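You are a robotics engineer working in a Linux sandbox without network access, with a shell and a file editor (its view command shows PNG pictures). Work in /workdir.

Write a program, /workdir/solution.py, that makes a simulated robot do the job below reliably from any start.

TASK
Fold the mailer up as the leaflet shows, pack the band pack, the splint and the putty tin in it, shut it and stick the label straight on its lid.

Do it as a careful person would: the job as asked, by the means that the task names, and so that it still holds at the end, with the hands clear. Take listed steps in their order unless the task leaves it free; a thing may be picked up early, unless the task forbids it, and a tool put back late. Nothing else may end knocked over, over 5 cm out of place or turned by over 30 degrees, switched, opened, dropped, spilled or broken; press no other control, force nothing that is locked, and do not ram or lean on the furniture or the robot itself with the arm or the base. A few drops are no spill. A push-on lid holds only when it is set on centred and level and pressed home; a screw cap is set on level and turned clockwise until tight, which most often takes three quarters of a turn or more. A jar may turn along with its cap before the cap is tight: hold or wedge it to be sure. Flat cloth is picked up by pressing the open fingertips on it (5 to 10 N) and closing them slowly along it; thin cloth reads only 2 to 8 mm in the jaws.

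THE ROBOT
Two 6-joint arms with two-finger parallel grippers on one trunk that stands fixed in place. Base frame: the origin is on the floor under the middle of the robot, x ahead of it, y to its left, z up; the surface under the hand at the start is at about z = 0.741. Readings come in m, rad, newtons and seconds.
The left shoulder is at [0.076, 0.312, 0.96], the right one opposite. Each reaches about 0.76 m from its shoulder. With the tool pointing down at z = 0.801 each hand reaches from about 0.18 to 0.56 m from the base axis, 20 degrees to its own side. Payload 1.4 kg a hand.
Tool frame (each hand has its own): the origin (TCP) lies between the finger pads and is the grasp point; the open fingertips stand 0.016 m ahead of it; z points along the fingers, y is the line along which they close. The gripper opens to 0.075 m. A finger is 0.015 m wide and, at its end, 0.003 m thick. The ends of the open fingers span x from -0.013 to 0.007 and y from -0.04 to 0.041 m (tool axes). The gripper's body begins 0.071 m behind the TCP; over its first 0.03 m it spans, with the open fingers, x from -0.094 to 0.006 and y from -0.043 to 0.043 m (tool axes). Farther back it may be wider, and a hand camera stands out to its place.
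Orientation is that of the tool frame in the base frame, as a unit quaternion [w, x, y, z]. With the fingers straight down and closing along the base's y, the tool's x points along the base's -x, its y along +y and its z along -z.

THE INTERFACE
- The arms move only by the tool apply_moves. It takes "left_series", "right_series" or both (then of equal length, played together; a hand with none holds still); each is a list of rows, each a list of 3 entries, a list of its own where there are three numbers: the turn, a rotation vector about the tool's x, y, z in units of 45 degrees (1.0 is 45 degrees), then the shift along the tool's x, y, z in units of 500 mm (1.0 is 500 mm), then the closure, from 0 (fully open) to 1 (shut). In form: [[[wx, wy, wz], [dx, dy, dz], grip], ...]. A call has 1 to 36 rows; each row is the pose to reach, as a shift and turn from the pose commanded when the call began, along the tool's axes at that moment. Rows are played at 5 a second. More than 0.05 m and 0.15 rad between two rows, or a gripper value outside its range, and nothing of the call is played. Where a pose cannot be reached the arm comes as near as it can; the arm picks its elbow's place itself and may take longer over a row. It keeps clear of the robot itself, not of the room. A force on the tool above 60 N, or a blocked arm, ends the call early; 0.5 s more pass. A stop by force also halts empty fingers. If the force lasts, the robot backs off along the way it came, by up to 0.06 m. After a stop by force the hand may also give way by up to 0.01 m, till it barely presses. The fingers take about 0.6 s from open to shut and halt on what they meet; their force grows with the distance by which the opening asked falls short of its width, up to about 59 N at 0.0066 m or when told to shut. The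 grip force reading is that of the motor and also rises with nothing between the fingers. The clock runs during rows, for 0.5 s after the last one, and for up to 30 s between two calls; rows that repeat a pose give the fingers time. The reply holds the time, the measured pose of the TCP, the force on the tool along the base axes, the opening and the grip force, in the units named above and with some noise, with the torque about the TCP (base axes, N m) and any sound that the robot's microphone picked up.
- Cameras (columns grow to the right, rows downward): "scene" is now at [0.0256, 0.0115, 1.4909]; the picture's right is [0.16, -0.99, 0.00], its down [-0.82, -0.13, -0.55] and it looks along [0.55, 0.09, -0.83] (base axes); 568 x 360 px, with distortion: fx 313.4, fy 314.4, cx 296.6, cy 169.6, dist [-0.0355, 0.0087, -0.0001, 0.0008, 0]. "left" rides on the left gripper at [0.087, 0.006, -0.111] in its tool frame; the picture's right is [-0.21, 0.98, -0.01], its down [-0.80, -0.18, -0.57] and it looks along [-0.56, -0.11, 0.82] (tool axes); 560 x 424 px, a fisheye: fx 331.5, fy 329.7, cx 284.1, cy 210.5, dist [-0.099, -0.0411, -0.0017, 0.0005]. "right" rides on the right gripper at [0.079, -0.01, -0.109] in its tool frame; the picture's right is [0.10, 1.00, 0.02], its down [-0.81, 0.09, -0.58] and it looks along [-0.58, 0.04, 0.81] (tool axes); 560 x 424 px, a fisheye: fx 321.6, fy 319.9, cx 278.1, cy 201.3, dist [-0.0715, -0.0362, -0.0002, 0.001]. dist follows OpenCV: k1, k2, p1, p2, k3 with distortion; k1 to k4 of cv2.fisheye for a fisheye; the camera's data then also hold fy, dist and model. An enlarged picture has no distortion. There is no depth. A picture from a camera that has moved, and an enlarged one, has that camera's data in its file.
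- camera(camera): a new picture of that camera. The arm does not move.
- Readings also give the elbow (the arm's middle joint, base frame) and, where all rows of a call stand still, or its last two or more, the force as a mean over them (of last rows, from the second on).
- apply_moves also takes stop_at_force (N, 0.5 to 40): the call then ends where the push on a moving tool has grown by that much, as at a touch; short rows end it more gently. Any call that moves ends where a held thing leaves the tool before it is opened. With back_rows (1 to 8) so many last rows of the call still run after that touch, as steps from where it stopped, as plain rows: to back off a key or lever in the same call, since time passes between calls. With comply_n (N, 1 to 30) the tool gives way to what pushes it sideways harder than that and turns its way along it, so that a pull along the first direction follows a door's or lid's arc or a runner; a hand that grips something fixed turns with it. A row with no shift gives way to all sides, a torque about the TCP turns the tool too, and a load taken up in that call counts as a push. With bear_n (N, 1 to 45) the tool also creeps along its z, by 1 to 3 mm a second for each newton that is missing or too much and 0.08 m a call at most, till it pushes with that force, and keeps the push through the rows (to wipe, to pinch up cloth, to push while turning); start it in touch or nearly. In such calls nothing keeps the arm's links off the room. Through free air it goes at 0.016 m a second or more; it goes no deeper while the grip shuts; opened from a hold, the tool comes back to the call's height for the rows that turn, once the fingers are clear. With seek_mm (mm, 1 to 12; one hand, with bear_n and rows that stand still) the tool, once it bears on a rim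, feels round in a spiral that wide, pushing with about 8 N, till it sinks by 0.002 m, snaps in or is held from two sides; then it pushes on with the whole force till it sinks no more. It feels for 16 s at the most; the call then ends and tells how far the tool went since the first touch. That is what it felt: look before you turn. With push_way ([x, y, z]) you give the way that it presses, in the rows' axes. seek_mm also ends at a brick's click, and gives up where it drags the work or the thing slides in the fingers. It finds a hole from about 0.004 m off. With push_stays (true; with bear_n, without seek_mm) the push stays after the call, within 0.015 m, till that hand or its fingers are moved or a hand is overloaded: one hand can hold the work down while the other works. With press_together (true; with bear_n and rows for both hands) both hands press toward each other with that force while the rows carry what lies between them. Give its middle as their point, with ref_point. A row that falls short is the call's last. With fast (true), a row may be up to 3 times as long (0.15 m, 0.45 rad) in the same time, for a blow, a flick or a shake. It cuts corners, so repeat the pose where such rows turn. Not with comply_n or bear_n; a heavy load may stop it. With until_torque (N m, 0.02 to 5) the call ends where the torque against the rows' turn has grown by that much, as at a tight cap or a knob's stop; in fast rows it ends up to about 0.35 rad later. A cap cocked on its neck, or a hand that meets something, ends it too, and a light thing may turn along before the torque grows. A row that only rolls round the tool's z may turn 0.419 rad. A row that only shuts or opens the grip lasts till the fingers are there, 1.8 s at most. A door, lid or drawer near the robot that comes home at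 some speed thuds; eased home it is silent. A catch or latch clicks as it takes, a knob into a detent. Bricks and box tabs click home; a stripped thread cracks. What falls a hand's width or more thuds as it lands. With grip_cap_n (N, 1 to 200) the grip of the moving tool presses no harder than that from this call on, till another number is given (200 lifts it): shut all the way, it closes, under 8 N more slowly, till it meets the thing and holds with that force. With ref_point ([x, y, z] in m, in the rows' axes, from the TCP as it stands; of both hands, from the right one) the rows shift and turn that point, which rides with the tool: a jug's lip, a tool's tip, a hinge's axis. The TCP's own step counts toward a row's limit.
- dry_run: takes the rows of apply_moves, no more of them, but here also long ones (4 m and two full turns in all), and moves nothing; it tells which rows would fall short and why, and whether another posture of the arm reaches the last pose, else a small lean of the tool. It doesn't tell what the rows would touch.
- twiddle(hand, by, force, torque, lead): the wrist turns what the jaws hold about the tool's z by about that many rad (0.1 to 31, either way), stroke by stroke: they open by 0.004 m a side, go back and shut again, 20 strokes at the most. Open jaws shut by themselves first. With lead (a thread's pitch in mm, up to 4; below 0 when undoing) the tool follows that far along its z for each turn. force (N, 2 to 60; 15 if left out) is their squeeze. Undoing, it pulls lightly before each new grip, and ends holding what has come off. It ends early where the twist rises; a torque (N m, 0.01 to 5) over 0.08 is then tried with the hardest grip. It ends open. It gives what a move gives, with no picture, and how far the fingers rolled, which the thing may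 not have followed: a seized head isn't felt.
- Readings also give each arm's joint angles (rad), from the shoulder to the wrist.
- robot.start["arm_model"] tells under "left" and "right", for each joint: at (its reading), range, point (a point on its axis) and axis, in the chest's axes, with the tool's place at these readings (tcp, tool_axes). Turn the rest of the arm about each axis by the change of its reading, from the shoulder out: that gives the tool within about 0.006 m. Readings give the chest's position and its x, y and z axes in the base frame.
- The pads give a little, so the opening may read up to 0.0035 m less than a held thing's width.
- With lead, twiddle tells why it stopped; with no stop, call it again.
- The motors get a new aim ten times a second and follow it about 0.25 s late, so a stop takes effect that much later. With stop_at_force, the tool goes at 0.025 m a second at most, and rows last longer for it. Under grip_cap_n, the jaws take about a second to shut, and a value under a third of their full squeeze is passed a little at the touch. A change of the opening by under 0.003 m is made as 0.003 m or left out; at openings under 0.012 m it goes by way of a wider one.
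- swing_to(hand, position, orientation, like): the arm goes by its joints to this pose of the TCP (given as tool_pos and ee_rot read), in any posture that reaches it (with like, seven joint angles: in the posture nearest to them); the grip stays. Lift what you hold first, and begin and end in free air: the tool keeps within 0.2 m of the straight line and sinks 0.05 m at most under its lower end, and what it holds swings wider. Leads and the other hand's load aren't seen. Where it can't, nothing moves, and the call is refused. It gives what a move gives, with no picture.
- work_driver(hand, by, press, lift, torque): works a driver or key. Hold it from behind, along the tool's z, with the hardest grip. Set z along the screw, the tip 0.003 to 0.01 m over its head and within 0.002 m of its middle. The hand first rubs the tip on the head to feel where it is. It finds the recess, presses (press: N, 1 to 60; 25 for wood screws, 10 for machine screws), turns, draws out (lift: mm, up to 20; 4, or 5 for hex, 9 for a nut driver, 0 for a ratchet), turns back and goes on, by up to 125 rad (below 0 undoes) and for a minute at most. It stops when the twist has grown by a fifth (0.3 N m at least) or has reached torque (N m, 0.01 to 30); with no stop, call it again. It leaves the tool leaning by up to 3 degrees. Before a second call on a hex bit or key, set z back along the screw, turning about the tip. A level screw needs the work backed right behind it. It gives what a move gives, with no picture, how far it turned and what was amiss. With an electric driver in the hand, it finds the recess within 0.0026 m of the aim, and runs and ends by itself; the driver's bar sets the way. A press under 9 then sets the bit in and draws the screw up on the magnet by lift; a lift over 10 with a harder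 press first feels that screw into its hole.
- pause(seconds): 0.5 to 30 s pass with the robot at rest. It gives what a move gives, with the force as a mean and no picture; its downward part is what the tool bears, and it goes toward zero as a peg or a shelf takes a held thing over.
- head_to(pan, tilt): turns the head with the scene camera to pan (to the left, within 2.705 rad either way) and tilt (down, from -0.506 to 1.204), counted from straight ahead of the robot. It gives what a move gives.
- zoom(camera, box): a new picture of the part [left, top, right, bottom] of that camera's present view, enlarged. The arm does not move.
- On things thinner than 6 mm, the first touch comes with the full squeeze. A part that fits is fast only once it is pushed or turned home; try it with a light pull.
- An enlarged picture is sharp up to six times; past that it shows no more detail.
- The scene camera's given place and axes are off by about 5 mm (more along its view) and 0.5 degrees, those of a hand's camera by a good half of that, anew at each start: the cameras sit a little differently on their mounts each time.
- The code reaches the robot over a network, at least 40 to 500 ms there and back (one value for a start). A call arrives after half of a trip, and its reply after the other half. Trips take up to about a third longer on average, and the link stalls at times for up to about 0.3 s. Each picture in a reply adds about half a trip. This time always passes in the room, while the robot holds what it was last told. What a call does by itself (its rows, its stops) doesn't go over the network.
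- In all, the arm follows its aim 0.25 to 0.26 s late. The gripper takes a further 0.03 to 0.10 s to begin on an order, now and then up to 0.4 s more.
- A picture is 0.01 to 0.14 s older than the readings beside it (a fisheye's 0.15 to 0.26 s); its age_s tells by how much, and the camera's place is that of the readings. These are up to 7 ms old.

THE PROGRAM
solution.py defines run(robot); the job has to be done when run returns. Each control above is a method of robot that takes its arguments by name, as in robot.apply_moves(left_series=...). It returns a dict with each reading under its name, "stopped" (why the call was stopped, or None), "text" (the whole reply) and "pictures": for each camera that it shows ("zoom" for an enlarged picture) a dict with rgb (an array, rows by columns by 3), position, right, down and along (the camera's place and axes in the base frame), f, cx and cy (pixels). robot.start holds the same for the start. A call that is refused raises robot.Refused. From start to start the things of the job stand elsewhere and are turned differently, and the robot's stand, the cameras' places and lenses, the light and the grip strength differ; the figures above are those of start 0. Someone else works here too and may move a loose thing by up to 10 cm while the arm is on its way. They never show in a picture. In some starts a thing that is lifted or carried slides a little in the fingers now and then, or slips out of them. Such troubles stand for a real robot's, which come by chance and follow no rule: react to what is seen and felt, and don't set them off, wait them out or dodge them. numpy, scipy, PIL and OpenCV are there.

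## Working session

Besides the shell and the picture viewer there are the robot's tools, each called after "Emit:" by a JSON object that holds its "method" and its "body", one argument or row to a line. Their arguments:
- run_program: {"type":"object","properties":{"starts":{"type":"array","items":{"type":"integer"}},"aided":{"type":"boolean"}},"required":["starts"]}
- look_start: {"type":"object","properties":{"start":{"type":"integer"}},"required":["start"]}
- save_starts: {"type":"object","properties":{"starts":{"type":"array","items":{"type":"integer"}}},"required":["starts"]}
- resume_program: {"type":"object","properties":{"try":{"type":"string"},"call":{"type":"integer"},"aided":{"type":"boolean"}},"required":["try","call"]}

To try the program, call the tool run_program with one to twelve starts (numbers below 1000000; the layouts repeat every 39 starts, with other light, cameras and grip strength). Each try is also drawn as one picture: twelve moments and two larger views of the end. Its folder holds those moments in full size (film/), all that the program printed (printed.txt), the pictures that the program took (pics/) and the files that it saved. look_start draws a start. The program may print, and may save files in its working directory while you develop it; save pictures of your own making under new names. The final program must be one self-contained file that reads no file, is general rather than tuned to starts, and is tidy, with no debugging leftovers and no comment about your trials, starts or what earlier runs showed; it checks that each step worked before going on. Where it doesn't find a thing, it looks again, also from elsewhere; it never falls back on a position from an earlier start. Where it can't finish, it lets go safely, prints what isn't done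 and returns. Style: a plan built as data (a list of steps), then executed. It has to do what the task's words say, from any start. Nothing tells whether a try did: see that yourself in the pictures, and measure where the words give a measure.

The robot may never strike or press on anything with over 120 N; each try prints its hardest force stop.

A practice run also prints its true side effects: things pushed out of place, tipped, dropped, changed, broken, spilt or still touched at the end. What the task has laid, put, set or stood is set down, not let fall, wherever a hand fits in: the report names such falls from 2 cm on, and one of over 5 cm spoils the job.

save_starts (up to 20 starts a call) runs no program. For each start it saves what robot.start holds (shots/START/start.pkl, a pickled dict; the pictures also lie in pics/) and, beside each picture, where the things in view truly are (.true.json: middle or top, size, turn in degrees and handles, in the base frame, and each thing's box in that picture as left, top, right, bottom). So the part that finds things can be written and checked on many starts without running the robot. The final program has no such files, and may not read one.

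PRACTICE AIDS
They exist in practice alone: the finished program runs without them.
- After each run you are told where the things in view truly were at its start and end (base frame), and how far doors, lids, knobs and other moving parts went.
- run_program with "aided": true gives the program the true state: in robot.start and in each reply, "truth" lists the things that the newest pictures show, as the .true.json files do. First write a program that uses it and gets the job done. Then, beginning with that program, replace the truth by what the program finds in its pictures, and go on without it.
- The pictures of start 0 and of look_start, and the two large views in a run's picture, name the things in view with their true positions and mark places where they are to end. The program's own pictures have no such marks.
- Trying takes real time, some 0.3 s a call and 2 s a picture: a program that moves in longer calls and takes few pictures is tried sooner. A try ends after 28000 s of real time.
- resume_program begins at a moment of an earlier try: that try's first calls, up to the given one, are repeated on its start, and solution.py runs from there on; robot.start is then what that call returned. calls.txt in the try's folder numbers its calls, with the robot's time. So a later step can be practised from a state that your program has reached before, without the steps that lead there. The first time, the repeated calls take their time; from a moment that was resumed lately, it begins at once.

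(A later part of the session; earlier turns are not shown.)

View /workdir/runs/146_start247/film.png

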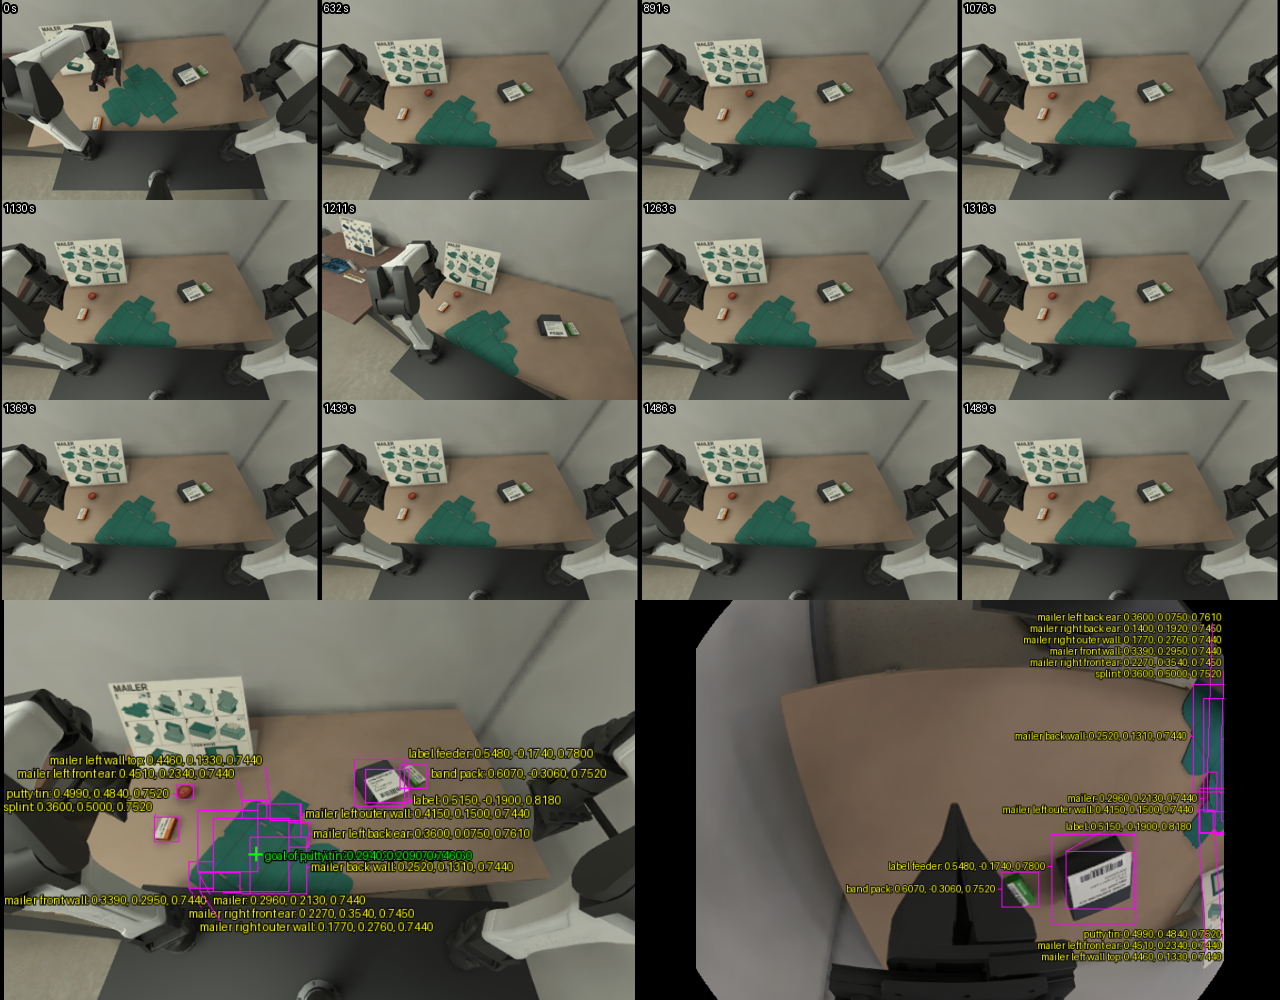

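```bash
cd /workdir && sed -n '1,57p;209,364p' src/fold.py; cat tools/ways.py
```

```text
# ---------------------------------------------------------------- strokes that fold

LEANS = (42, 30, 18, 8)
BACK_EARS = ("left back ear", "right back ear")


def side_of(panel):
    return SIDE[panel.split()[0]]


def ear_prising(ear, push):
    """Stops that raise a flat ear: a finger lands beside its edge, pushes on it and takes it up by friction."""
    out = side_of(ear) * EX
    hinge, crease, tilts = 100 * out + 87 * EY, np.cross(out, EZ), np.tile(np.arange(-42, 43, 7), 2)
    # The pad's lowest corner has to lead: else it is a ramp that rides over the card.
    turns = (rot(np.outer(np.sign(tilts), EZ) * -9 * DEG) @ rot(-crease * 12 * DEG) @ rot(np.outer(tilts, out) * DEG)
             @ np.repeat([axes(-EZ, crease), axes(-EZ, -crease)], len(tilts) // 2, 0))

    def stop(angle, reach, push=0.0, up=0.0, height=0.0, speed=0.08):
        return touch(hinge + rot(crease * angle * DEG) @ out * reach + EZ * height, EZ, lambda _: (tilts / 40) ** 2,
                     out, turns, closure=0, force=up * EZ - push * rot(crease * 0.7 * angle * DEG) @ out,
                     without=(ear,), speed=speed, grasps=np.arange(len(turns)))

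    return ([stop(0, 65, height=18), stop(0, 65), stop(0, 65, 0, -4), stop(0, 58, 7, -4, speed=0.035),
             stop(0, 58, push, -2, speed=0.04), stop(0, 58, push, 0, speed=0.02)]
            + [stop(angle, 58, push, min(1.5, angle / 8), speed=0.01 + angle / 2000) for angle in range(8, 41, 8)]
            + [stop(32, 59, speed=0.15), stop(25, 75)])


def by_handle(hand, handle, angles, opening=0, along=20):
    """A stop that pinches a raised ear, or the standing front wall so far from its middle (mm), or is about to.

    Fingers that are open wide can come at an ear more steeply than it stands.
    """
    if handle == "front":
        spot, ways = (SIDE[hand] * along, -98), 90 + SIDE[hand] * np.arange(-10, 61, 10)
        bends = np.minimum((88, 82), angles[handle] + 14)
    else:
        spot, ways = (side_of(handle) * 134, 88), 90 + side_of(handle) * np.arange(50, 131, 10)
        bends = np.clip((57, 69) if opening > 44 else (45, 57, 69), 42, max(42, angles[handle] + opening / 2 - 8) if opening else 90)
    return astride(handle, *spot, angles, bends, ways, closure=closure_for(opening), speed=0.05)


def tipping(hand, handle, crease, angles):
    """Stops that take the mailer by a handle and bend a crease whose far side stays on the table."""
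    lying, last = ("floor", 15) if crease == PANELS[handle][0] else (crease, 2)
    return pinching([by_handle(hand, handle, {**angles, crease: angle, "lying": lying}, 0 if angle else 44, 40)
                     for angle in (0, 10, 20, 30, *np.linspace(40 if handle == "front" else 46, last, 6))])


def crease_push(panel, angles, radius, length=200):
    """About the force that holds a panel at its angle, at a distance (mm) from a crease of some length."""
    return folded(angles)[panel][:3, 2] * (0.45 + 0.006 * angles[panel]) * length / radius


def bend_over(bench, stroke, dwell=8):
    """Plays a stroke, staying a while before its last five stops, so that the crease takes the bend."""
    bench.play(stroke[:-5])
    bench.settle(stroke[:-5])
    bench.rig.wait(dwell)
    bench.play(stroke[-5:])
    bench.angles.update(stroke.stops[-1].angles)


def handle_of(bench):
    return "front" if bench.angles["front"] > 45 else max(BACK_EARS, key=bench.angles.get)


def begin_at_ear(bench, ears, stops_for):
    """Pins the back wall down and begins the best stroke that either hand can make at one of these ears."""
    found = []
    for ear, hand in product(ears, HANDS):
        beside = apply(bench.mailer, np.array([side_of(ear) * 172, 87, 0]) * MM)
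        spots = [(-side_of(ear) * x, 90) for x in (40, 60, 80)]
        if bench.inland(beside) > 0.01 and distances(*bench.things.values())[cells(beside)] > 0.03:
            with contextlib.suppress(Trouble):
                stroke = bench.plan(hand, *stops_for(ear))
                bench.pinning(spots, stroke, press=25)
                found.append((stroke.cost + (hand not in ear), spots, stroke))
    if not found:
        raise Trouble("no hand can get at an ear")
    _, spots, stroke = min(found, key=lambda entry: entry[0])
    bench.hold(spots, stroke, press=25)
    return bench.begin(stroke)


def prise_ear(bench, attempt):
    stroke = begin_at_ear(bench, BACK_EARS, lambda ear: [ear_prising(ear, 7 + attempt % 3)])
    bench.angles[stroke.stops[0].without[0]] = 18
    bench.play(stroke[:-2])
    bench.rig.wait(2)
    bench.play(stroke[-2:])


def raise_ear(bench, attempt):
    ear = max(BACK_EARS, key=bench.angles.get)
    way, back = ([{ear: angle} for angle in np.linspace(*part)] for part in ((bench.angles[ear], 72, 5), (66, 40, 4)))
    choices = [rearing(ear, (side_of(ear) * 157, 87), side_of(ear) * EX, way, back, lean, 57, 17) for lean in LEANS]
    bend_over(bench, begin_at_ear(bench, [ear], lambda _: choices), 3)


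def crease_wall(bench, attempt, wall, spots):
    """Gives a flat wall its first bend by the mailer's handle, so that a finger can get under it."""
    handle = handle_of(bench)
    hand = OTHER[wall.split()[0]] if handle == "front" else handle.split()[0]
    stroke = bench.plan(hand, tipping(hand, handle, wall, bench.angles))
    bench.hold([(-SIDE[hand] * x, y) for x, y in spots], stroke, press=20)
    with bench.pinch(stroke) as rest:
        bench.angles[wall] = 12
        bench.play(rest[:-5])
        bench.rig.wait(4)
        bench.play(rest[-5:])


def raise_front(bench, attempt, over):
    stroke = bench.plan("left", *(front_turning(-32, bench.angles["front"], over + 5 * bool(attempt), lean) for lean in LEANS))
    bench.hold([(x, 25) for x in (20, 40, 60, 120)], stroke, press=27)
    bend_over(bench, bench.begin(stroke))


def lift_back(bench, attempt):
    ear = max(BACK_EARS, key=bench.angles.get)
    hand = ear.split()[0]
    stroke = bench.plan(hand, back_lifting(ear, bench.angles))
    bench.hold([(-SIDE[hand] * x, y) for x, y in ((198, -15), (210, -30))], stroke)
    with bench.pinch(stroke) as rest:
        bench.angles.update({ear: 1, "back": 48, **side_angles(OTHER[hand], 1, 10)})
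        for part in (rest[:4], rest[4:8]):
            bench.play(part)
            bench.rig.wait(5)
        bench.play(rest[8:])


def raise_back(bench, attempt):
    stroke = bench.plan("left", back_pressing("left", bench.angles["back"], 161 + 5 * bool(attempt)))
    bench.hold([(135, -15), (150, -15)], stroke, press=27)
    bend_over(bench, bench.begin(stroke))


def fold_ear(bench, attempt, ear):
    hand = ear.split()[0]
    stroke = bench.plan(hand, ear_turning(ear, bench.angles, 142))
    bench.hold([(-SIDE[hand] * x, 0) for x in (30, 55, 75)], stroke, press=14)
    bend_over(bench, bench.begin(stroke), 5)


def raise_side(bench, attempt, hand):
    stroke = bench.plan(hand, *(side_raising(hand, bench.angles, lean) for lean in LEANS))
    bench.hold([(-SIDE[hand] * x, 0) for x in (25, 45)], stroke, press=18)
    bend_over(bench, bench.begin(stroke), 5)


def stand_walls(bench):
    """Draws sagging front and back walls upright by their ears, which else stand too high for the side walls."""
    sagging = [wall for wall in ("front", "back") if bench.angles[wall] < 84.5 and "left side" not in bench.achieved]
    for wall in sagging:
        stroke = bench.plan("right", ear_pressing(f"right {wall} ear", bench.angles))
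        bench.play(bench.begin(stroke)[:-2])
        bench.rig.wait(3)
        bench.play(stroke[-2:])
        bench.angles[wall] = 86
    if sagging:
        bench.step_back()
        find_mailer(bench)


def seat_side(bench, hand):
    """Nips the rolled wall flat, keeps it so with a light grip and presses on its ridge ever harder, till its tabs click."""
    rig = bench.rig
    for presses in ((1, 10, 16, 20, 24, 28), (1, 18, 26, 32, 38)):
        for press, stop in zip(presses, side_seating(hand, *((100, 23, 17, 0, 0, press) for press in presses))):
            bench.play(Stroke(hand, [stop], bench.mailer @ stop.poses))
            for _ in range(5 if press == 1 else 0):
                for cap, seconds in ((200, 2), (5, 0.5)):
                    rig.grip(hand, 1, grip_cap_n=cap)
                    rig.wait(seconds)
                if bench.arms[hand].opening < 10 * MM:
                    break
            if "click" in rig.heard or bench.arms[hand].opening > 13 * MM:
                return


def clamp_front(bench, stroke):
    """Holds the tray down by its front wall, for the other hand's stroke."""
    hand, angles = OTHER[stroke.hand], bench.angles
    grasps = [astride("front", SIDE[hand] * x, -96, angles, [angles["front"]], 90 + SIDE[hand] * np.arange(0, 51, 10))
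              for x in (0, 20, 40, 55, 68)]
    bench.clamp(hand, bench.holding_pose(hand, either(pinching(grasps)), [stroke], 18), 18)


def lock_side(bench, attempt, hand):
    stand_walls(bench)
    way_in = side_seating(hand, (89, 21, 20, 31, -1, 4), (95, 22, 18, 19, 1, 1), (100, 23, 18, 0, 2, 1))
    way_out = side_seating(hand, (100, 23, 19, 9, 0, 0), (95, 23, 19, 18, 1, 0), (82, 20, 30, 44, 0, 0), (78, 12, 100, 70, 0, 0))
    stroke = bench.plan(hand, side_rolling(hand, 16, bench.angles) + way_in + way_out)
    if f"{OTHER[hand]} side" in bench.achieved:
        clamp_front(bench, stroke)
    else:
        bench.hold([(-SIDE[hand] * x, y) for x in (25, 45, 10) for y in (0, 25)], stroke, press=18)
    bench.rig.heard = ""
    try:
        bench.play(bench.begin(stroke)[:-len(way_out)])
        with contextlib.suppress(Trouble):
            seat_side(bench, hand)
        bench.play(stroke[-len(way_out):])
        bench.rig.grip(hand, stroke.stops[-1].closure, grip_cap_n=200)
    finally:
        bench.seen.update(side_angles(hand, 52, 105))
        bench.angles.update(side_angles(hand, 90, 178))
        if "click" in bench.rig.heard:
            bench.achieved.add(f"{hand} side")
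from fsn import *
def ways(b,step,tag):
    st=[s for s in PLAN if step in s.what][0];b.things={k:v+(k in ITEMS)*3*EY for k,v in b.things.items()}
    for _ in range(7):
        t=time.time();goal=best_place(b,st.stand,st.action,1.2)
        if goal is b.mailer: break
        fr=way_to(b,goal)
        try: s=plan_dragging(b,fr)
        except Trouble as e: print(e);break
        n=len(s.stops);print(tag,'%.0fs'%(time.time()-t),s.hand,n,len(fr),'o%.0f'%(75-75*s.stops[0].closure),pstr(fr[0]),'>',pstr(fr[n-1]),from_fixtures(b)[cells_swept(b,fr[:n])].min(1)*1e3);b.mailer=fr[n-1]
```

```bash
cd /workdir && python3 - <<'E'
import sys;sys.path.insert(0,'tools')
from ed import *
sub('src/slide.py','''    turns = [turn for turn in wrap(end[2] - start[2]) + np.array([0, -2, 2]) * math.pi if abs(turn) < 1.5 * math.pi]
''','''    turn = wrap(end[2] - start[2])
''','for turn in turns for via in vias','for via in vias')
E
sh b.sh; grep -h BLANK runs/1[24][036]_*/log.txt | awk '{print $5}' | sort -n | tr '\n' ' '; python3 - <<'E'
import json,glob
Y=[]
for n in range(39):
    f=glob.glob(f'/workdir/shots/{n}/**/*scene*.true.json',recursive=True)
    if f:
        d=json.load(open(f[0]));d=d if isinstance(d,list) else d['things'];Y+=[(t['yaw'],n) for t in d if t['name']=='mailer']
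print(sorted(Y))
E
sh p.sh <<'E'
from ways import *
for r in (247,261,265):
    b=rsnap(f'146_start{r}','crease the front',0);ways(b,'crease the front',r)
E
```

```text
-125 -99 -98 -98 -96 -96 -96 -93 -93 -92 -92 -92 -92 -91 -87 -87 -87 -87 -87 -86 -86 -85 -84 -84 -84 -79 -79 -66 11 11 12 35 36 36 124 124 [(-132.0, 6), (-125.0, 3), (-125.0, 30), (-120.0, 25), (-115.0, 19), (-114.0, 35), (-112.0, 21), (-109.0, 29), (-108.0, 11), (-108.0, 22), (-103.0, 14), (-103.0, 32), (-99.0, 17), (-98.0, 18), (-97.0, 28), (-97.0, 34), (-96.0, 7), (-93.0, 15), (-93.0, 38), (-92.0, 20), (-92.0, 23), (-91.0, 26), (-90.0, 8), (-90.0, 16), (-89.0, 37), (-87.0, 0), (-87.0, 36), (-85.0, 2), (-84.0, 5), (-84.0, 12), (-84.0, 24), (-80.0, 4), (-80.0, 9), (-78.0, 10), (-68.0, 33), (-66.0, 1), (11.0, 27), (35.0, 13), (124.0, 31)]
247 1s left 7 15 o44 [450 68 748] 36 > [324 80 748] -42 [18 47 55 46 38 26 28]
247 1s left 8 8 o68 [324 80 748] -42 > [389 100 748] -94 [28 37 48 41 62 57 42 29]
261 1s right 4 12 o68 [422 -11 744] 12 > [374 12 744] -26 [53 44 42 33]
261 1s left 8 8 o68 [374 12 744] -26 > [382 25 744] -90 [33 20 37 52 61 54 38 28]
265 1s right 7 19 o68 [483 23 741] 124 > [344 88 741] 164 [25 48 68 91 118 131 113]
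265 1s right 2 13 o44 [344 88 741] 164 > [339 97 741] 176 [113 99]
265 1s left 11 11 o68 [339 97 741] 176 > [395 40 741] -90 [99 86 100 119 129 146 138 136 115 87 69]
```

```bash
cd /workdir && awk '/^STEP/&&/raise the right/{p=1} p' runs/146_start241/log.txt | cut -c1-190 | uniq | awk '/not at/{n++; if(n>8) next} {print}' | head -40; sed -n '158,208p' src/fold.py
```

```text
STEP [779s #315] raise the right side (0) cpu 79
  DRAG 3 to [410 100 755] -94, got to [410 100 755] -94
  SEEN [801s] [408 101 755] -94 err[2 0] -0.2 c[94] 1s | F=86 B=79 lid=10 Lfe=87 Lbe=84 Lo=52 Li=29 Rfe=77 Rbe=83 Ro=9 Ri=6
  ITEM putty tin NOT FOUND
   [836s] 8/8 lag[-1 -0 -2]: r tip[50 0 101] z[-4 4 -7] F[3 -1 3] o52 l tip[-23 -7 2] z[2 5 -7] F[-1 -1 20] o0  Rfe=94 Rt=44 Ro=91 Ri=16 Rbe=93
  SEEN [858s] [409 100 755] -94 err[3 0] -0.1 c[89] 2s | F=83 B=78 lid=11 Lfe=86(!82) Lbe=85 Lo=52 Li=29 Rfe=77 Rbe=82 Ro=50 Ri=37
STEP [858s #361] lock the left side (0) cpu 89
  ITEM putty tin NOT FOUND
  SEEN [905s] [411 100 755] -93 err[3 1] -0.4 c[93] 4s | F=86 B=87 lid=10 Lfe=88(!84) Lbe=87 Lo=52 Li=29 Rfe=77 Rbe=83 Ro=42 Ri=27
why: reach 1 of 1
  why z [-0 6 -6] x [-0 -6 -6] table/trunk 81 other 81 {'tuck': -2}
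PRINT Could not lock the left side: the left hand has no room at stop 14 of its stroke @lock_side>plan>plan_stroke.
  SEEN [905s] [411 100 755] -93 err[3 1] -0.4 c[93] 1s | F=86 B=87 lid=10 Lfe=89(!84) Lbe=87 Lo=52 Li=29 Rfe=77 Rbe=84 Ro=42 Ri=27
STEP [905s #395] lock the left side (1) cpu 96
  ITEM putty tin NOT FOUND
   not at [411 100 755] -93 left hand has no room at stop 14 of its stroke 
   not at [410 40 755] -90 left hand has no room at stop 14 of its stroke 
   not at [397 -5 755] -90 left hand has no room at stop 14 of its stroke 
   not at [422 -5 755] -90 left hand has no room at stop 14 of its stroke 
   not at [391 40 755] -94 left hand has no room at stop 14 of its stroke 
   not at [391 40 755] -86 left hand has no room at stop 14 of its stroke 
   not at [429 40 755] -94 left hand has no room at stop 14 of its stroke 
   not at [429 40 755] -86 left hand has no room at stop 14 of its stroke 
PRINT Could not lock the left side: there is no place for the mailer where the hands have room @bring_to>best_place.
  SEEN [928s] [411 100 755] -93 err[3 1] -0.4 c[93] 3s | F=86 B=87 lid=10 Lfe=88(!84) Lbe=87 Lo=52 Li=30 Rfe=77 Rbe=83 Ro=42 Ri=27
STEP [928s #419] lock the left side (2) cpu 102
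  ITEM putty tin NOT FOUND
PRINT Could not lock the left side: there is no place for the mailer where the hands have room @bring_to>best_place.
  SEEN [948s] [411 100 755] -93 err[3 1] -0.4 c[93] 1s | F=86 B=87 lid=10 Lfe=88(!84) Lbe=87 Lo=52 Li=30 Rfe=77 Rbe=83 Ro=40 Ri=26
STEP [948s #443] lock the left side (3) cpu 105
  ITEM putty tin NOT FOUND
PRINT Could not lock the left side: there is no place for the mailer where the hands have room @bring_to>best_place.
  SEEN [966s] [411 100 755] -93 err[3 1] -0.3 c[94] 1s | F=86 B=87 lid=10 Lfe=88(!84) Lbe=87 Lo=52 Li=30 Rfe=77 Rbe=84 Ro=41 Ri=27
STEP [966s #467] lock the left side (4) cpu 108
  ITEM putty tin NOT FOUND
PRINT Could not lock the left side: there is no place for the mailer where the hands have room @bring_to>best_place.
  SEEN [985s] [411 100 755] -93 err[3 1] -0.4 c[94] 1s | F=86 B=87 lid=10 Lfe=88(!84) Lbe=87 Lo=52 Li=30 Rfe=77 Rbe=83 Ro=42 Ri=27
STEP [985s #491] lock the left side (5) cpu 111
  ITEM putty tin NOT FOUND
PRINT Could not lock the left side: there is no place for the mailer where the hands have room @bring_to>best_place.
def side_panels(hand):
    return tuple(f"{hand} {name}" for name in ("outer", "top", "inner", "front ear", "back ear"))


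def side_angles(hand, outer, rolled):
    """The creases of a side wall whose inner part is rolled so far."""
    top = np.interp(rolled, (0, 55, 100, 150, 180), (0, 38, 70, 85, 85))
    return dict(zip(side_panels(hand), (outer, top, rolled - top)))


def side_rolling(hand, y, angles):
    """Stops that roll the inner wall over with one finger, while the other bears up the outer wall."""
    s, outer, inner = SIDE[hand], f"{hand} outer", f"{hand} inner"
    now = np.minimum([angles[outer], rolled(angles, hand)], (84, 135))

    def stop(raised, rolled, off=0):
        then = {**side_angles(hand, raised, rolled), "back": 93}
        places = folded(then)
        high, radius = np.interp(rolled, (100, 150), (48, 26)), np.interp(raised + rolled, (110, 190, 240), (36, 48, 46))
        point = apply(places[inner], np.array([s * (173.1 + radius), y, -off]) * MM) / MM
        span = point - apply(places[outer], np.array([s * (103.2 + high), y, 0]) * MM) / MM
        turns, costs = leaning(s * EX, min(50, math.atan2(span[2], -s * span[0]) / DEG), (0,))
        share = np.clip((raised - now[0]) / (88 - now[0]), 0, 1)
        return touch(point, -places[inner][:3, 2], lambda _: costs, -s * EX, turns, angles=then, speed=0.04,
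                     closure=closure_for(min(66, np.linalg.norm(span) + off)), without=side_panels(hand),
                     force=-share * np.array([s * np.interp(rolled, (100, 150), (1.2, 2.6)), 0,
                                              np.interp(raised + rolled, (110, 180), (0, 3.2))]))

    upright = 88, np.clip(now[1], 100, 140)
    way = [*np.linspace(now, upright, 4), *np.linspace(upright, (89, 150), 4)[1:]]
    return [stop(*now, 20)] + [stop(*pair) for pair in way]


def side_seating(hand, *stations):
    """Stops with the jaws astride the rolled wall, so far down that the palm can press on its ridge."""
    s, turns = SIDE[hand], axes((0.04 * SIDE[hand], 0.71, -0.7), (0.03 * SIDE[hand], -1, -1))[None]
    return [touch((s * x, y, z), -s * EX, None, -s * EX, turns, angles={**side_angles(hand, 90, 180), "back": 92}, speed=0.05,
                  closure=closure_for(opening), without=side_panels(hand), force=(s * push, 0.15 * press, -press),
                  at=PALM if press > 5 else TIP) for x, y, z, opening, push, press in stations]


def side_raising(hand, angles, lean):
    outer, roll = angles[f"{hand} outer"], rolled(angles, hand)
    way = [(outer, roll), *np.linspace((outer + 10, roll + 10), (86, roll + 25), 5), (88, 70)]
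    back = np.linspace((88, 60), (46, 36), 4)
    return rearing(f"{hand} inner", (SIDE[hand] * 233.7, 0), SIDE[hand] * EX,
                   *([side_angles(hand, *pair) for pair in part] for part in (way, back)), lean, 75, 28)


# ---------------------------------------------------------------- steps that fold
```

```bash
cd /workdir && grep -n "putty" runs/146_start241/log.txt | head -8 | cut -c1-170; grep -c "NOT FOUND" runs/14[36]_*/log.txt | grep -v ":0"; python3 - <<'E'
import cv2
i=cv2.imread('/workdir/runs/146_start241/film.png');cv2.imwrite('/workdir/tmp/m.png',i[600:,:640])
E
```

```text
6:  ITEM putty tin [567 269 755] -2 err[1 -1] -50.3 size[53 53 19] [55 55 20] tilt 0 in [-223 198 0] 93
71:  ITEM putty tin NOT FOUND
75:  ITEM putty tin NOT FOUND
82:  ITEM putty tin NOT FOUND
116:  ITEM putty tin NOT FOUND
150:  ITEM putty tin NOT FOUND
184:  ITEM putty tin NOT FOUND
218:  ITEM putty tin NOT FOUND
runs/143_start202/log.txt:6
runs/146_start241/log.txt:8
```

View /workdir/tmp/m.png

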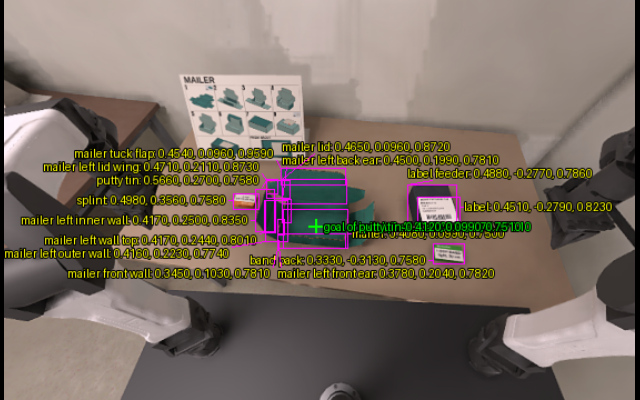

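```bash
cd /workdir && sed -n '/^def cells/,/^$/p;/^def distances/,/^$/p;/^def box_points/,/^$/p;/^GRID/p' src/*.py; python3 - <<'E'
import sys;sys.path.insert(0,'tools')
from ed import *
sub('src/fold.py','without=side_panels(hand), force=(s * push, 0.15 * press, -press),','without=side_panels(hand) + ("tuck",), force=(s * push, 0.15 * press, -press),')
sub('src/pack.py','''def carrying(bench, name, places, spare, high):
    """Stops that lift a thing so high, set it down at one of the places and let go by so many mm."""
    item = bench.items[name]
    here = turned(inverse(bench.mailer) @ item.place, *(range(0, 180, 15) if name == TIN else (0, -8, 8)))
    width = item.size[1] / MM
    wide, loose = min(75, width + 28), min(75, width + spare)
''','''def free_grips(bench, name):
    """The turns of a thing's place at which both fingers come down clear of its neighbours, and how wide they open."""
    item = bench.items[name]
    places = turned(item.place, *(range(0, 180, 15) if name == TIN else (0, -8, 8)))
    from_others = distances(*(cloud for other, cloud in bench.things.items() if other in ITEMS and other != name))
    for wide in np.minimum(75, item.size[1] / MM + np.array([28, 16])):
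        prints = np.array([(x, s * (wide / 2 + y), 0) for x in (-14, 0, 14) for s in (-1, 1) for y in (0, 9)]) * MM
        free = from_others[cells(apply(places, prints))].min(1) > 6 * MM
        if free.any():
            return inverse(bench.mailer) @ places[free], wide
    raise Trouble(f"the fingers have no room beside the {name}")


def carrying(bench, name, places, spare, high):
    """Stops that lift a thing so high, set it down at one of the places and let go by so many mm."""
    (here, wide), width = free_grips(bench, name), bench.items[name].size[1] / MM
    loose = min(75, width + spare)
''','''    rig.grip(hand, stroke.stops[6].closure, grip_cap_n=200)
''','''    rig.release(hand, stroke.stops[6].closure)
''','''    """Lays a thing on a free spot; if it is out of the hands' reach, draws it nearer."""
    for places in free_spots(bench, name, mailer, needed):
        if stroke := plan_carrying(bench, name, [places], 28, 40):
            return carry(bench, name, stroke)
    return hook(bench, name)
''','''    """Lays a thing, or else one that crowds it, on a free spot; if it is out of the hands' reach, draws it nearer."""
    apart = {other: distances(bench.things[name])[cells(bench.things[other])].min() for other in loose_items(bench)}
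    for thing in [name] + [other for other in apart if other != name and apart[other] < 0.03]:
        for places in free_spots(bench, thing, mailer, needed):
            if stroke := plan_carrying(bench, thing, [places], 28, 40):
                return carry(bench, thing, stroke)
    return hook(bench, name)


def have_in_view(bench, attempt, name):
    """Makes sure that the standing lid does not hide a thing from the head camera."""
    card, thing = (bench.eyes.whole.project(points) for points in (apply(bench.mailer, raised_points(bench.angles)), bench.things[name]))
    if not is_inside(bench, name) and np.linalg.norm(card[:, None] - thing, axis=2).min() < 3:
        raise Trouble(f"the lid hides the {name}")
''')
sub('src/motion.py','''        return self.play({hand: [(self.arms[hand].told, closure)] * 2}, **options)''','''        return self.play({hand: [(self.arms[hand].told, closure)] * 2}, **options)

    def release(self, hand, closure):
        """Opens the fingers and only then lifts the cap on their force, as they are slow to begin."""
        self.grip(hand, closure)
        self.grip(hand, closure, grip_cap_n=200)''')
sub('src/work.py','self.rig.grip(hand, loose, grip_cap_n=200)','self.rig.release(hand, loose)')
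sub('src/look.py','''    """Whether the camera of a hand above a thing shows its print only somewhere else."""
    item = bench.items[name]
    offsets = [np.abs(apply(inverse(item.place), spot)) for spot in spot_item(hand_view(bench, hand), name, item.place[2, 3])]
    return bool(offsets) and all(np.any(offset[:2] > item.size[:2] / 2 + 8 * MM) for offset in offsets)
''','''    """Whether the camera of a hand above a thing shows its print only somewhere else, which is then noted."""
    item = bench.items[name]
    offsets = [apply(inverse(item.place), spot) * (1, 1, 0) for spot in spot_item(hand_view(bench, hand), name, item.place[2, 3])]
    if not offsets or any(np.all(np.abs(offset) < item.size / 2 + 8 * MM) for offset in offsets):
        return False
    bench.put(name, replace(item, place=item.place @ pose(None, min(offsets, key=np.linalg.norm))))
    return True
''')
sub('src/slide.py','''    rehearsed: bool = True
''','','(not stand.rehearsed or bench.rehearse(action, places[k]))','bench.rehearse(action, places[k])','if stand.rehearsed and len(frames) == 1:','if len(frames) == 1:',
'''        if in_the_way:
            set_aside(bench, min(in_the_way, key=lambda name: bench.items[name].place[0, 3]), frames[-1], needed)
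        elif len(frames) > 1:
            drag(bench, frames)
        else:
            return
        bench.step_back()
        find_mailer(bench)''','''        if not in_the_way and len(frames) == 1:
            return
        with bench.trying("make room"):
            if in_the_way:
                set_aside(bench, min(in_the_way, key=lambda name: bench.items[name].place[0, 3]), frames[-1], needed)
            else:
                drag(bench, frames)
        find_mailer(bench)''')
sub('src/work.py','''    def recover(self):''','''    @contextlib.contextmanager
    def trying(self, what):
        """Parks the hands after a piece of work, however it went."""
        try:
            yield
            self.step_back()
        except Trouble as trouble:
            print(f"Could not {what}: {trouble}.")
            self.recover()

    def recover(self):''')
sub('src/plan.py','''    try:
        if step.stand:
            bring_to(bench, attempt, step.stand, step.action)
        step.action(bench, attempt)
        bench.step_back()
    except Trouble as trouble:
        print(f"Could not {step.what}: {trouble}.")
        bench.recover()
''','''    with bench.trying(step.what):
        if step.stand:
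            bring_to(bench, attempt, step.stand, step.rehearsal or step.action)
        step.action(bench, attempt)
''','''    tries: int = 5
''','''    tries: int = 5
    rehearsal: Callable = None  # what has to be possible at the stand, if not the action itself
''','''achieved(name), stand=replace(TRAY, rehearsed=False), tries=9)
      for name in ITEMS],''','''achieved(name), stand=TRAY, tries=9,
           rehearsal=partial(have_in_view, name=name)) for name in ITEMS],''')
sub('src/label.py','''    feeder = bench.label
    find_label(bench)
    if gap(feeder, bench.label)[0] > 0.11:''','''    if attempt and is_labelled(bench):
        bench.achieved.add("label")
        return
    feeder = bench.label
    find_label(bench)
    if gap(feeder, bench.label)[0] > 0.11:''')
E
cat >> exp/dev.py <<'E'
@wrapped(Bench,'play')
def _(old,b,*sts,**k):
    old(b,*sts,**k)
    if callers(3).endswith('shut_lid') and TRUTH:
        T=TRUE_ANGLES;log(f"   LID {sts[0].stops[-1].angles['lid']:.0f}: tip{b.tip('left')} box{b.mailer[:3,:3].T@(np.array(TRUTH['mailer']['centre'])-b.mailer[:3,3])*1e3}",*(SHORT[n]+' %.0f'%T[n]+'?'*(n not in FRESH) for n in ('lid','tuck') if n in T))
E
sh b.sh; cat f.sh fs.sh
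```

```text
def cells_swept(bench, frames):
    return cells(apply(frames.reshape(-1, 4, 4), outline_of(bench)).reshape(*frames.shape[:-2], -1, 3))

GRID = np.stack(np.meshgrid(np.arange(0, 1.1, CELL), np.arange(-0.8, 0.8, CELL), [0], indexing="ij"), -1)[:, :, 0]
def cells(points):
    index = np.clip(((points - GRID[0, 0])[..., :2] / CELL).round().astype(int), 0, np.array(GRID.shape[:2]) - 1)
    return index[..., 0], index[..., 1]

def distances(*clouds):
    """For each cell of the table, how far it is from the nearest of some points, seen from above."""
    free = np.ones(GRID.shape[:2], np.uint8)
    for cloud in clouds:
        free[cells(cloud)] = 0
    return np.minimum(cv2.distanceTransform(free, cv2.DIST_L2, 5), 1000) * CELL

def box_points(T, size, step=0.02):
    """Points on the sides and top of a box that stands on the origin of T."""
    grid = np.stack(np.meshgrid(*[np.linspace(-0.5, 0.5, 2 + int(s / step)) for s in size]), -1).reshape(-1, 3)
    grid = grid[(np.abs(grid).max(1) == 0.5) & (grid[:, 2] > -0.5)]
    return apply(T, (grid + [0, 0, 0.5]) * size)

# kinematic stand-in on some layouts, two at a time; logs in tmp/f<start>/log.txt
cd /workdir; cp solution.py tmp/solution_f.py; export S=solution_f; echo "$@" | tr ' ' '\n' | OMP_NUM_THREADS=1 OPENBLAS_NUM_THREADS=1 xargs -P2 -I{} sh -c 'D=/workdir/tmp/f{} timeout 500 python3 tools/fake.py {} > tmp/f{}.out 2>&1'
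# summary of stand-in logs
for n in "$@"; do f=/workdir/tmp/f$n/log.txt; echo "$n: s$(grep -c SLIDE $f) d$(grep -c DRAG $f) c$(grep -c CARRY $f) $(grep END $f | cut -d' ' -f2,7) $(awk '/^STEP/{s=$4"-"$6$7} /not at/{c[s]++} END{for(k in c) printf "%s:%d ",k,c[k]}' $f) $(grep -E 'PRINT|CRASH' $f | grep -v 'Not done' | cut -c7-130 | sed 's/Could not //; s/ of its stroke//' | uniq | head -2 | tr '\n' '|')"; done
```

```bash
cd /workdir && python3 - <<'E'
import sys;sys.path.insert(0,'tools')
from ed import *
sub('src/pack.py','''    card, thing = (bench.eyes.whole.project(points) for points in (apply(bench.mailer, raised_points(bench.angles)), bench.things[name]))
''','''    item, view = bench.items[name], bench.eyes.whole
    card, thing = view.project(apply(bench.mailer, raised_points(bench.angles))), view.project(box_points(item.place, item.size))
''')
E
sh b.sh; sh f.sh 7 2 13 18; sh fs.sh 7 2 13 18; tail -3 tmp/f7/log.txt | cut -c1-200
```

```text
7: s0 d3 c3 [1075s 71 pack-puttytin:2  Done.|
2: s0 d1 c5 [1094s 71  Done.|
13: s0 d5 c4 [1134s 69 lift-lid(0):2  Done.|
18: s0 d8 c4 [1192s 68 lift-lid(0):10 lock-rightside:17 bend-lid'swings:2  Done.|
   hanging
END [1075s #438] real 73 cpu 71
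PRINT Done.
```

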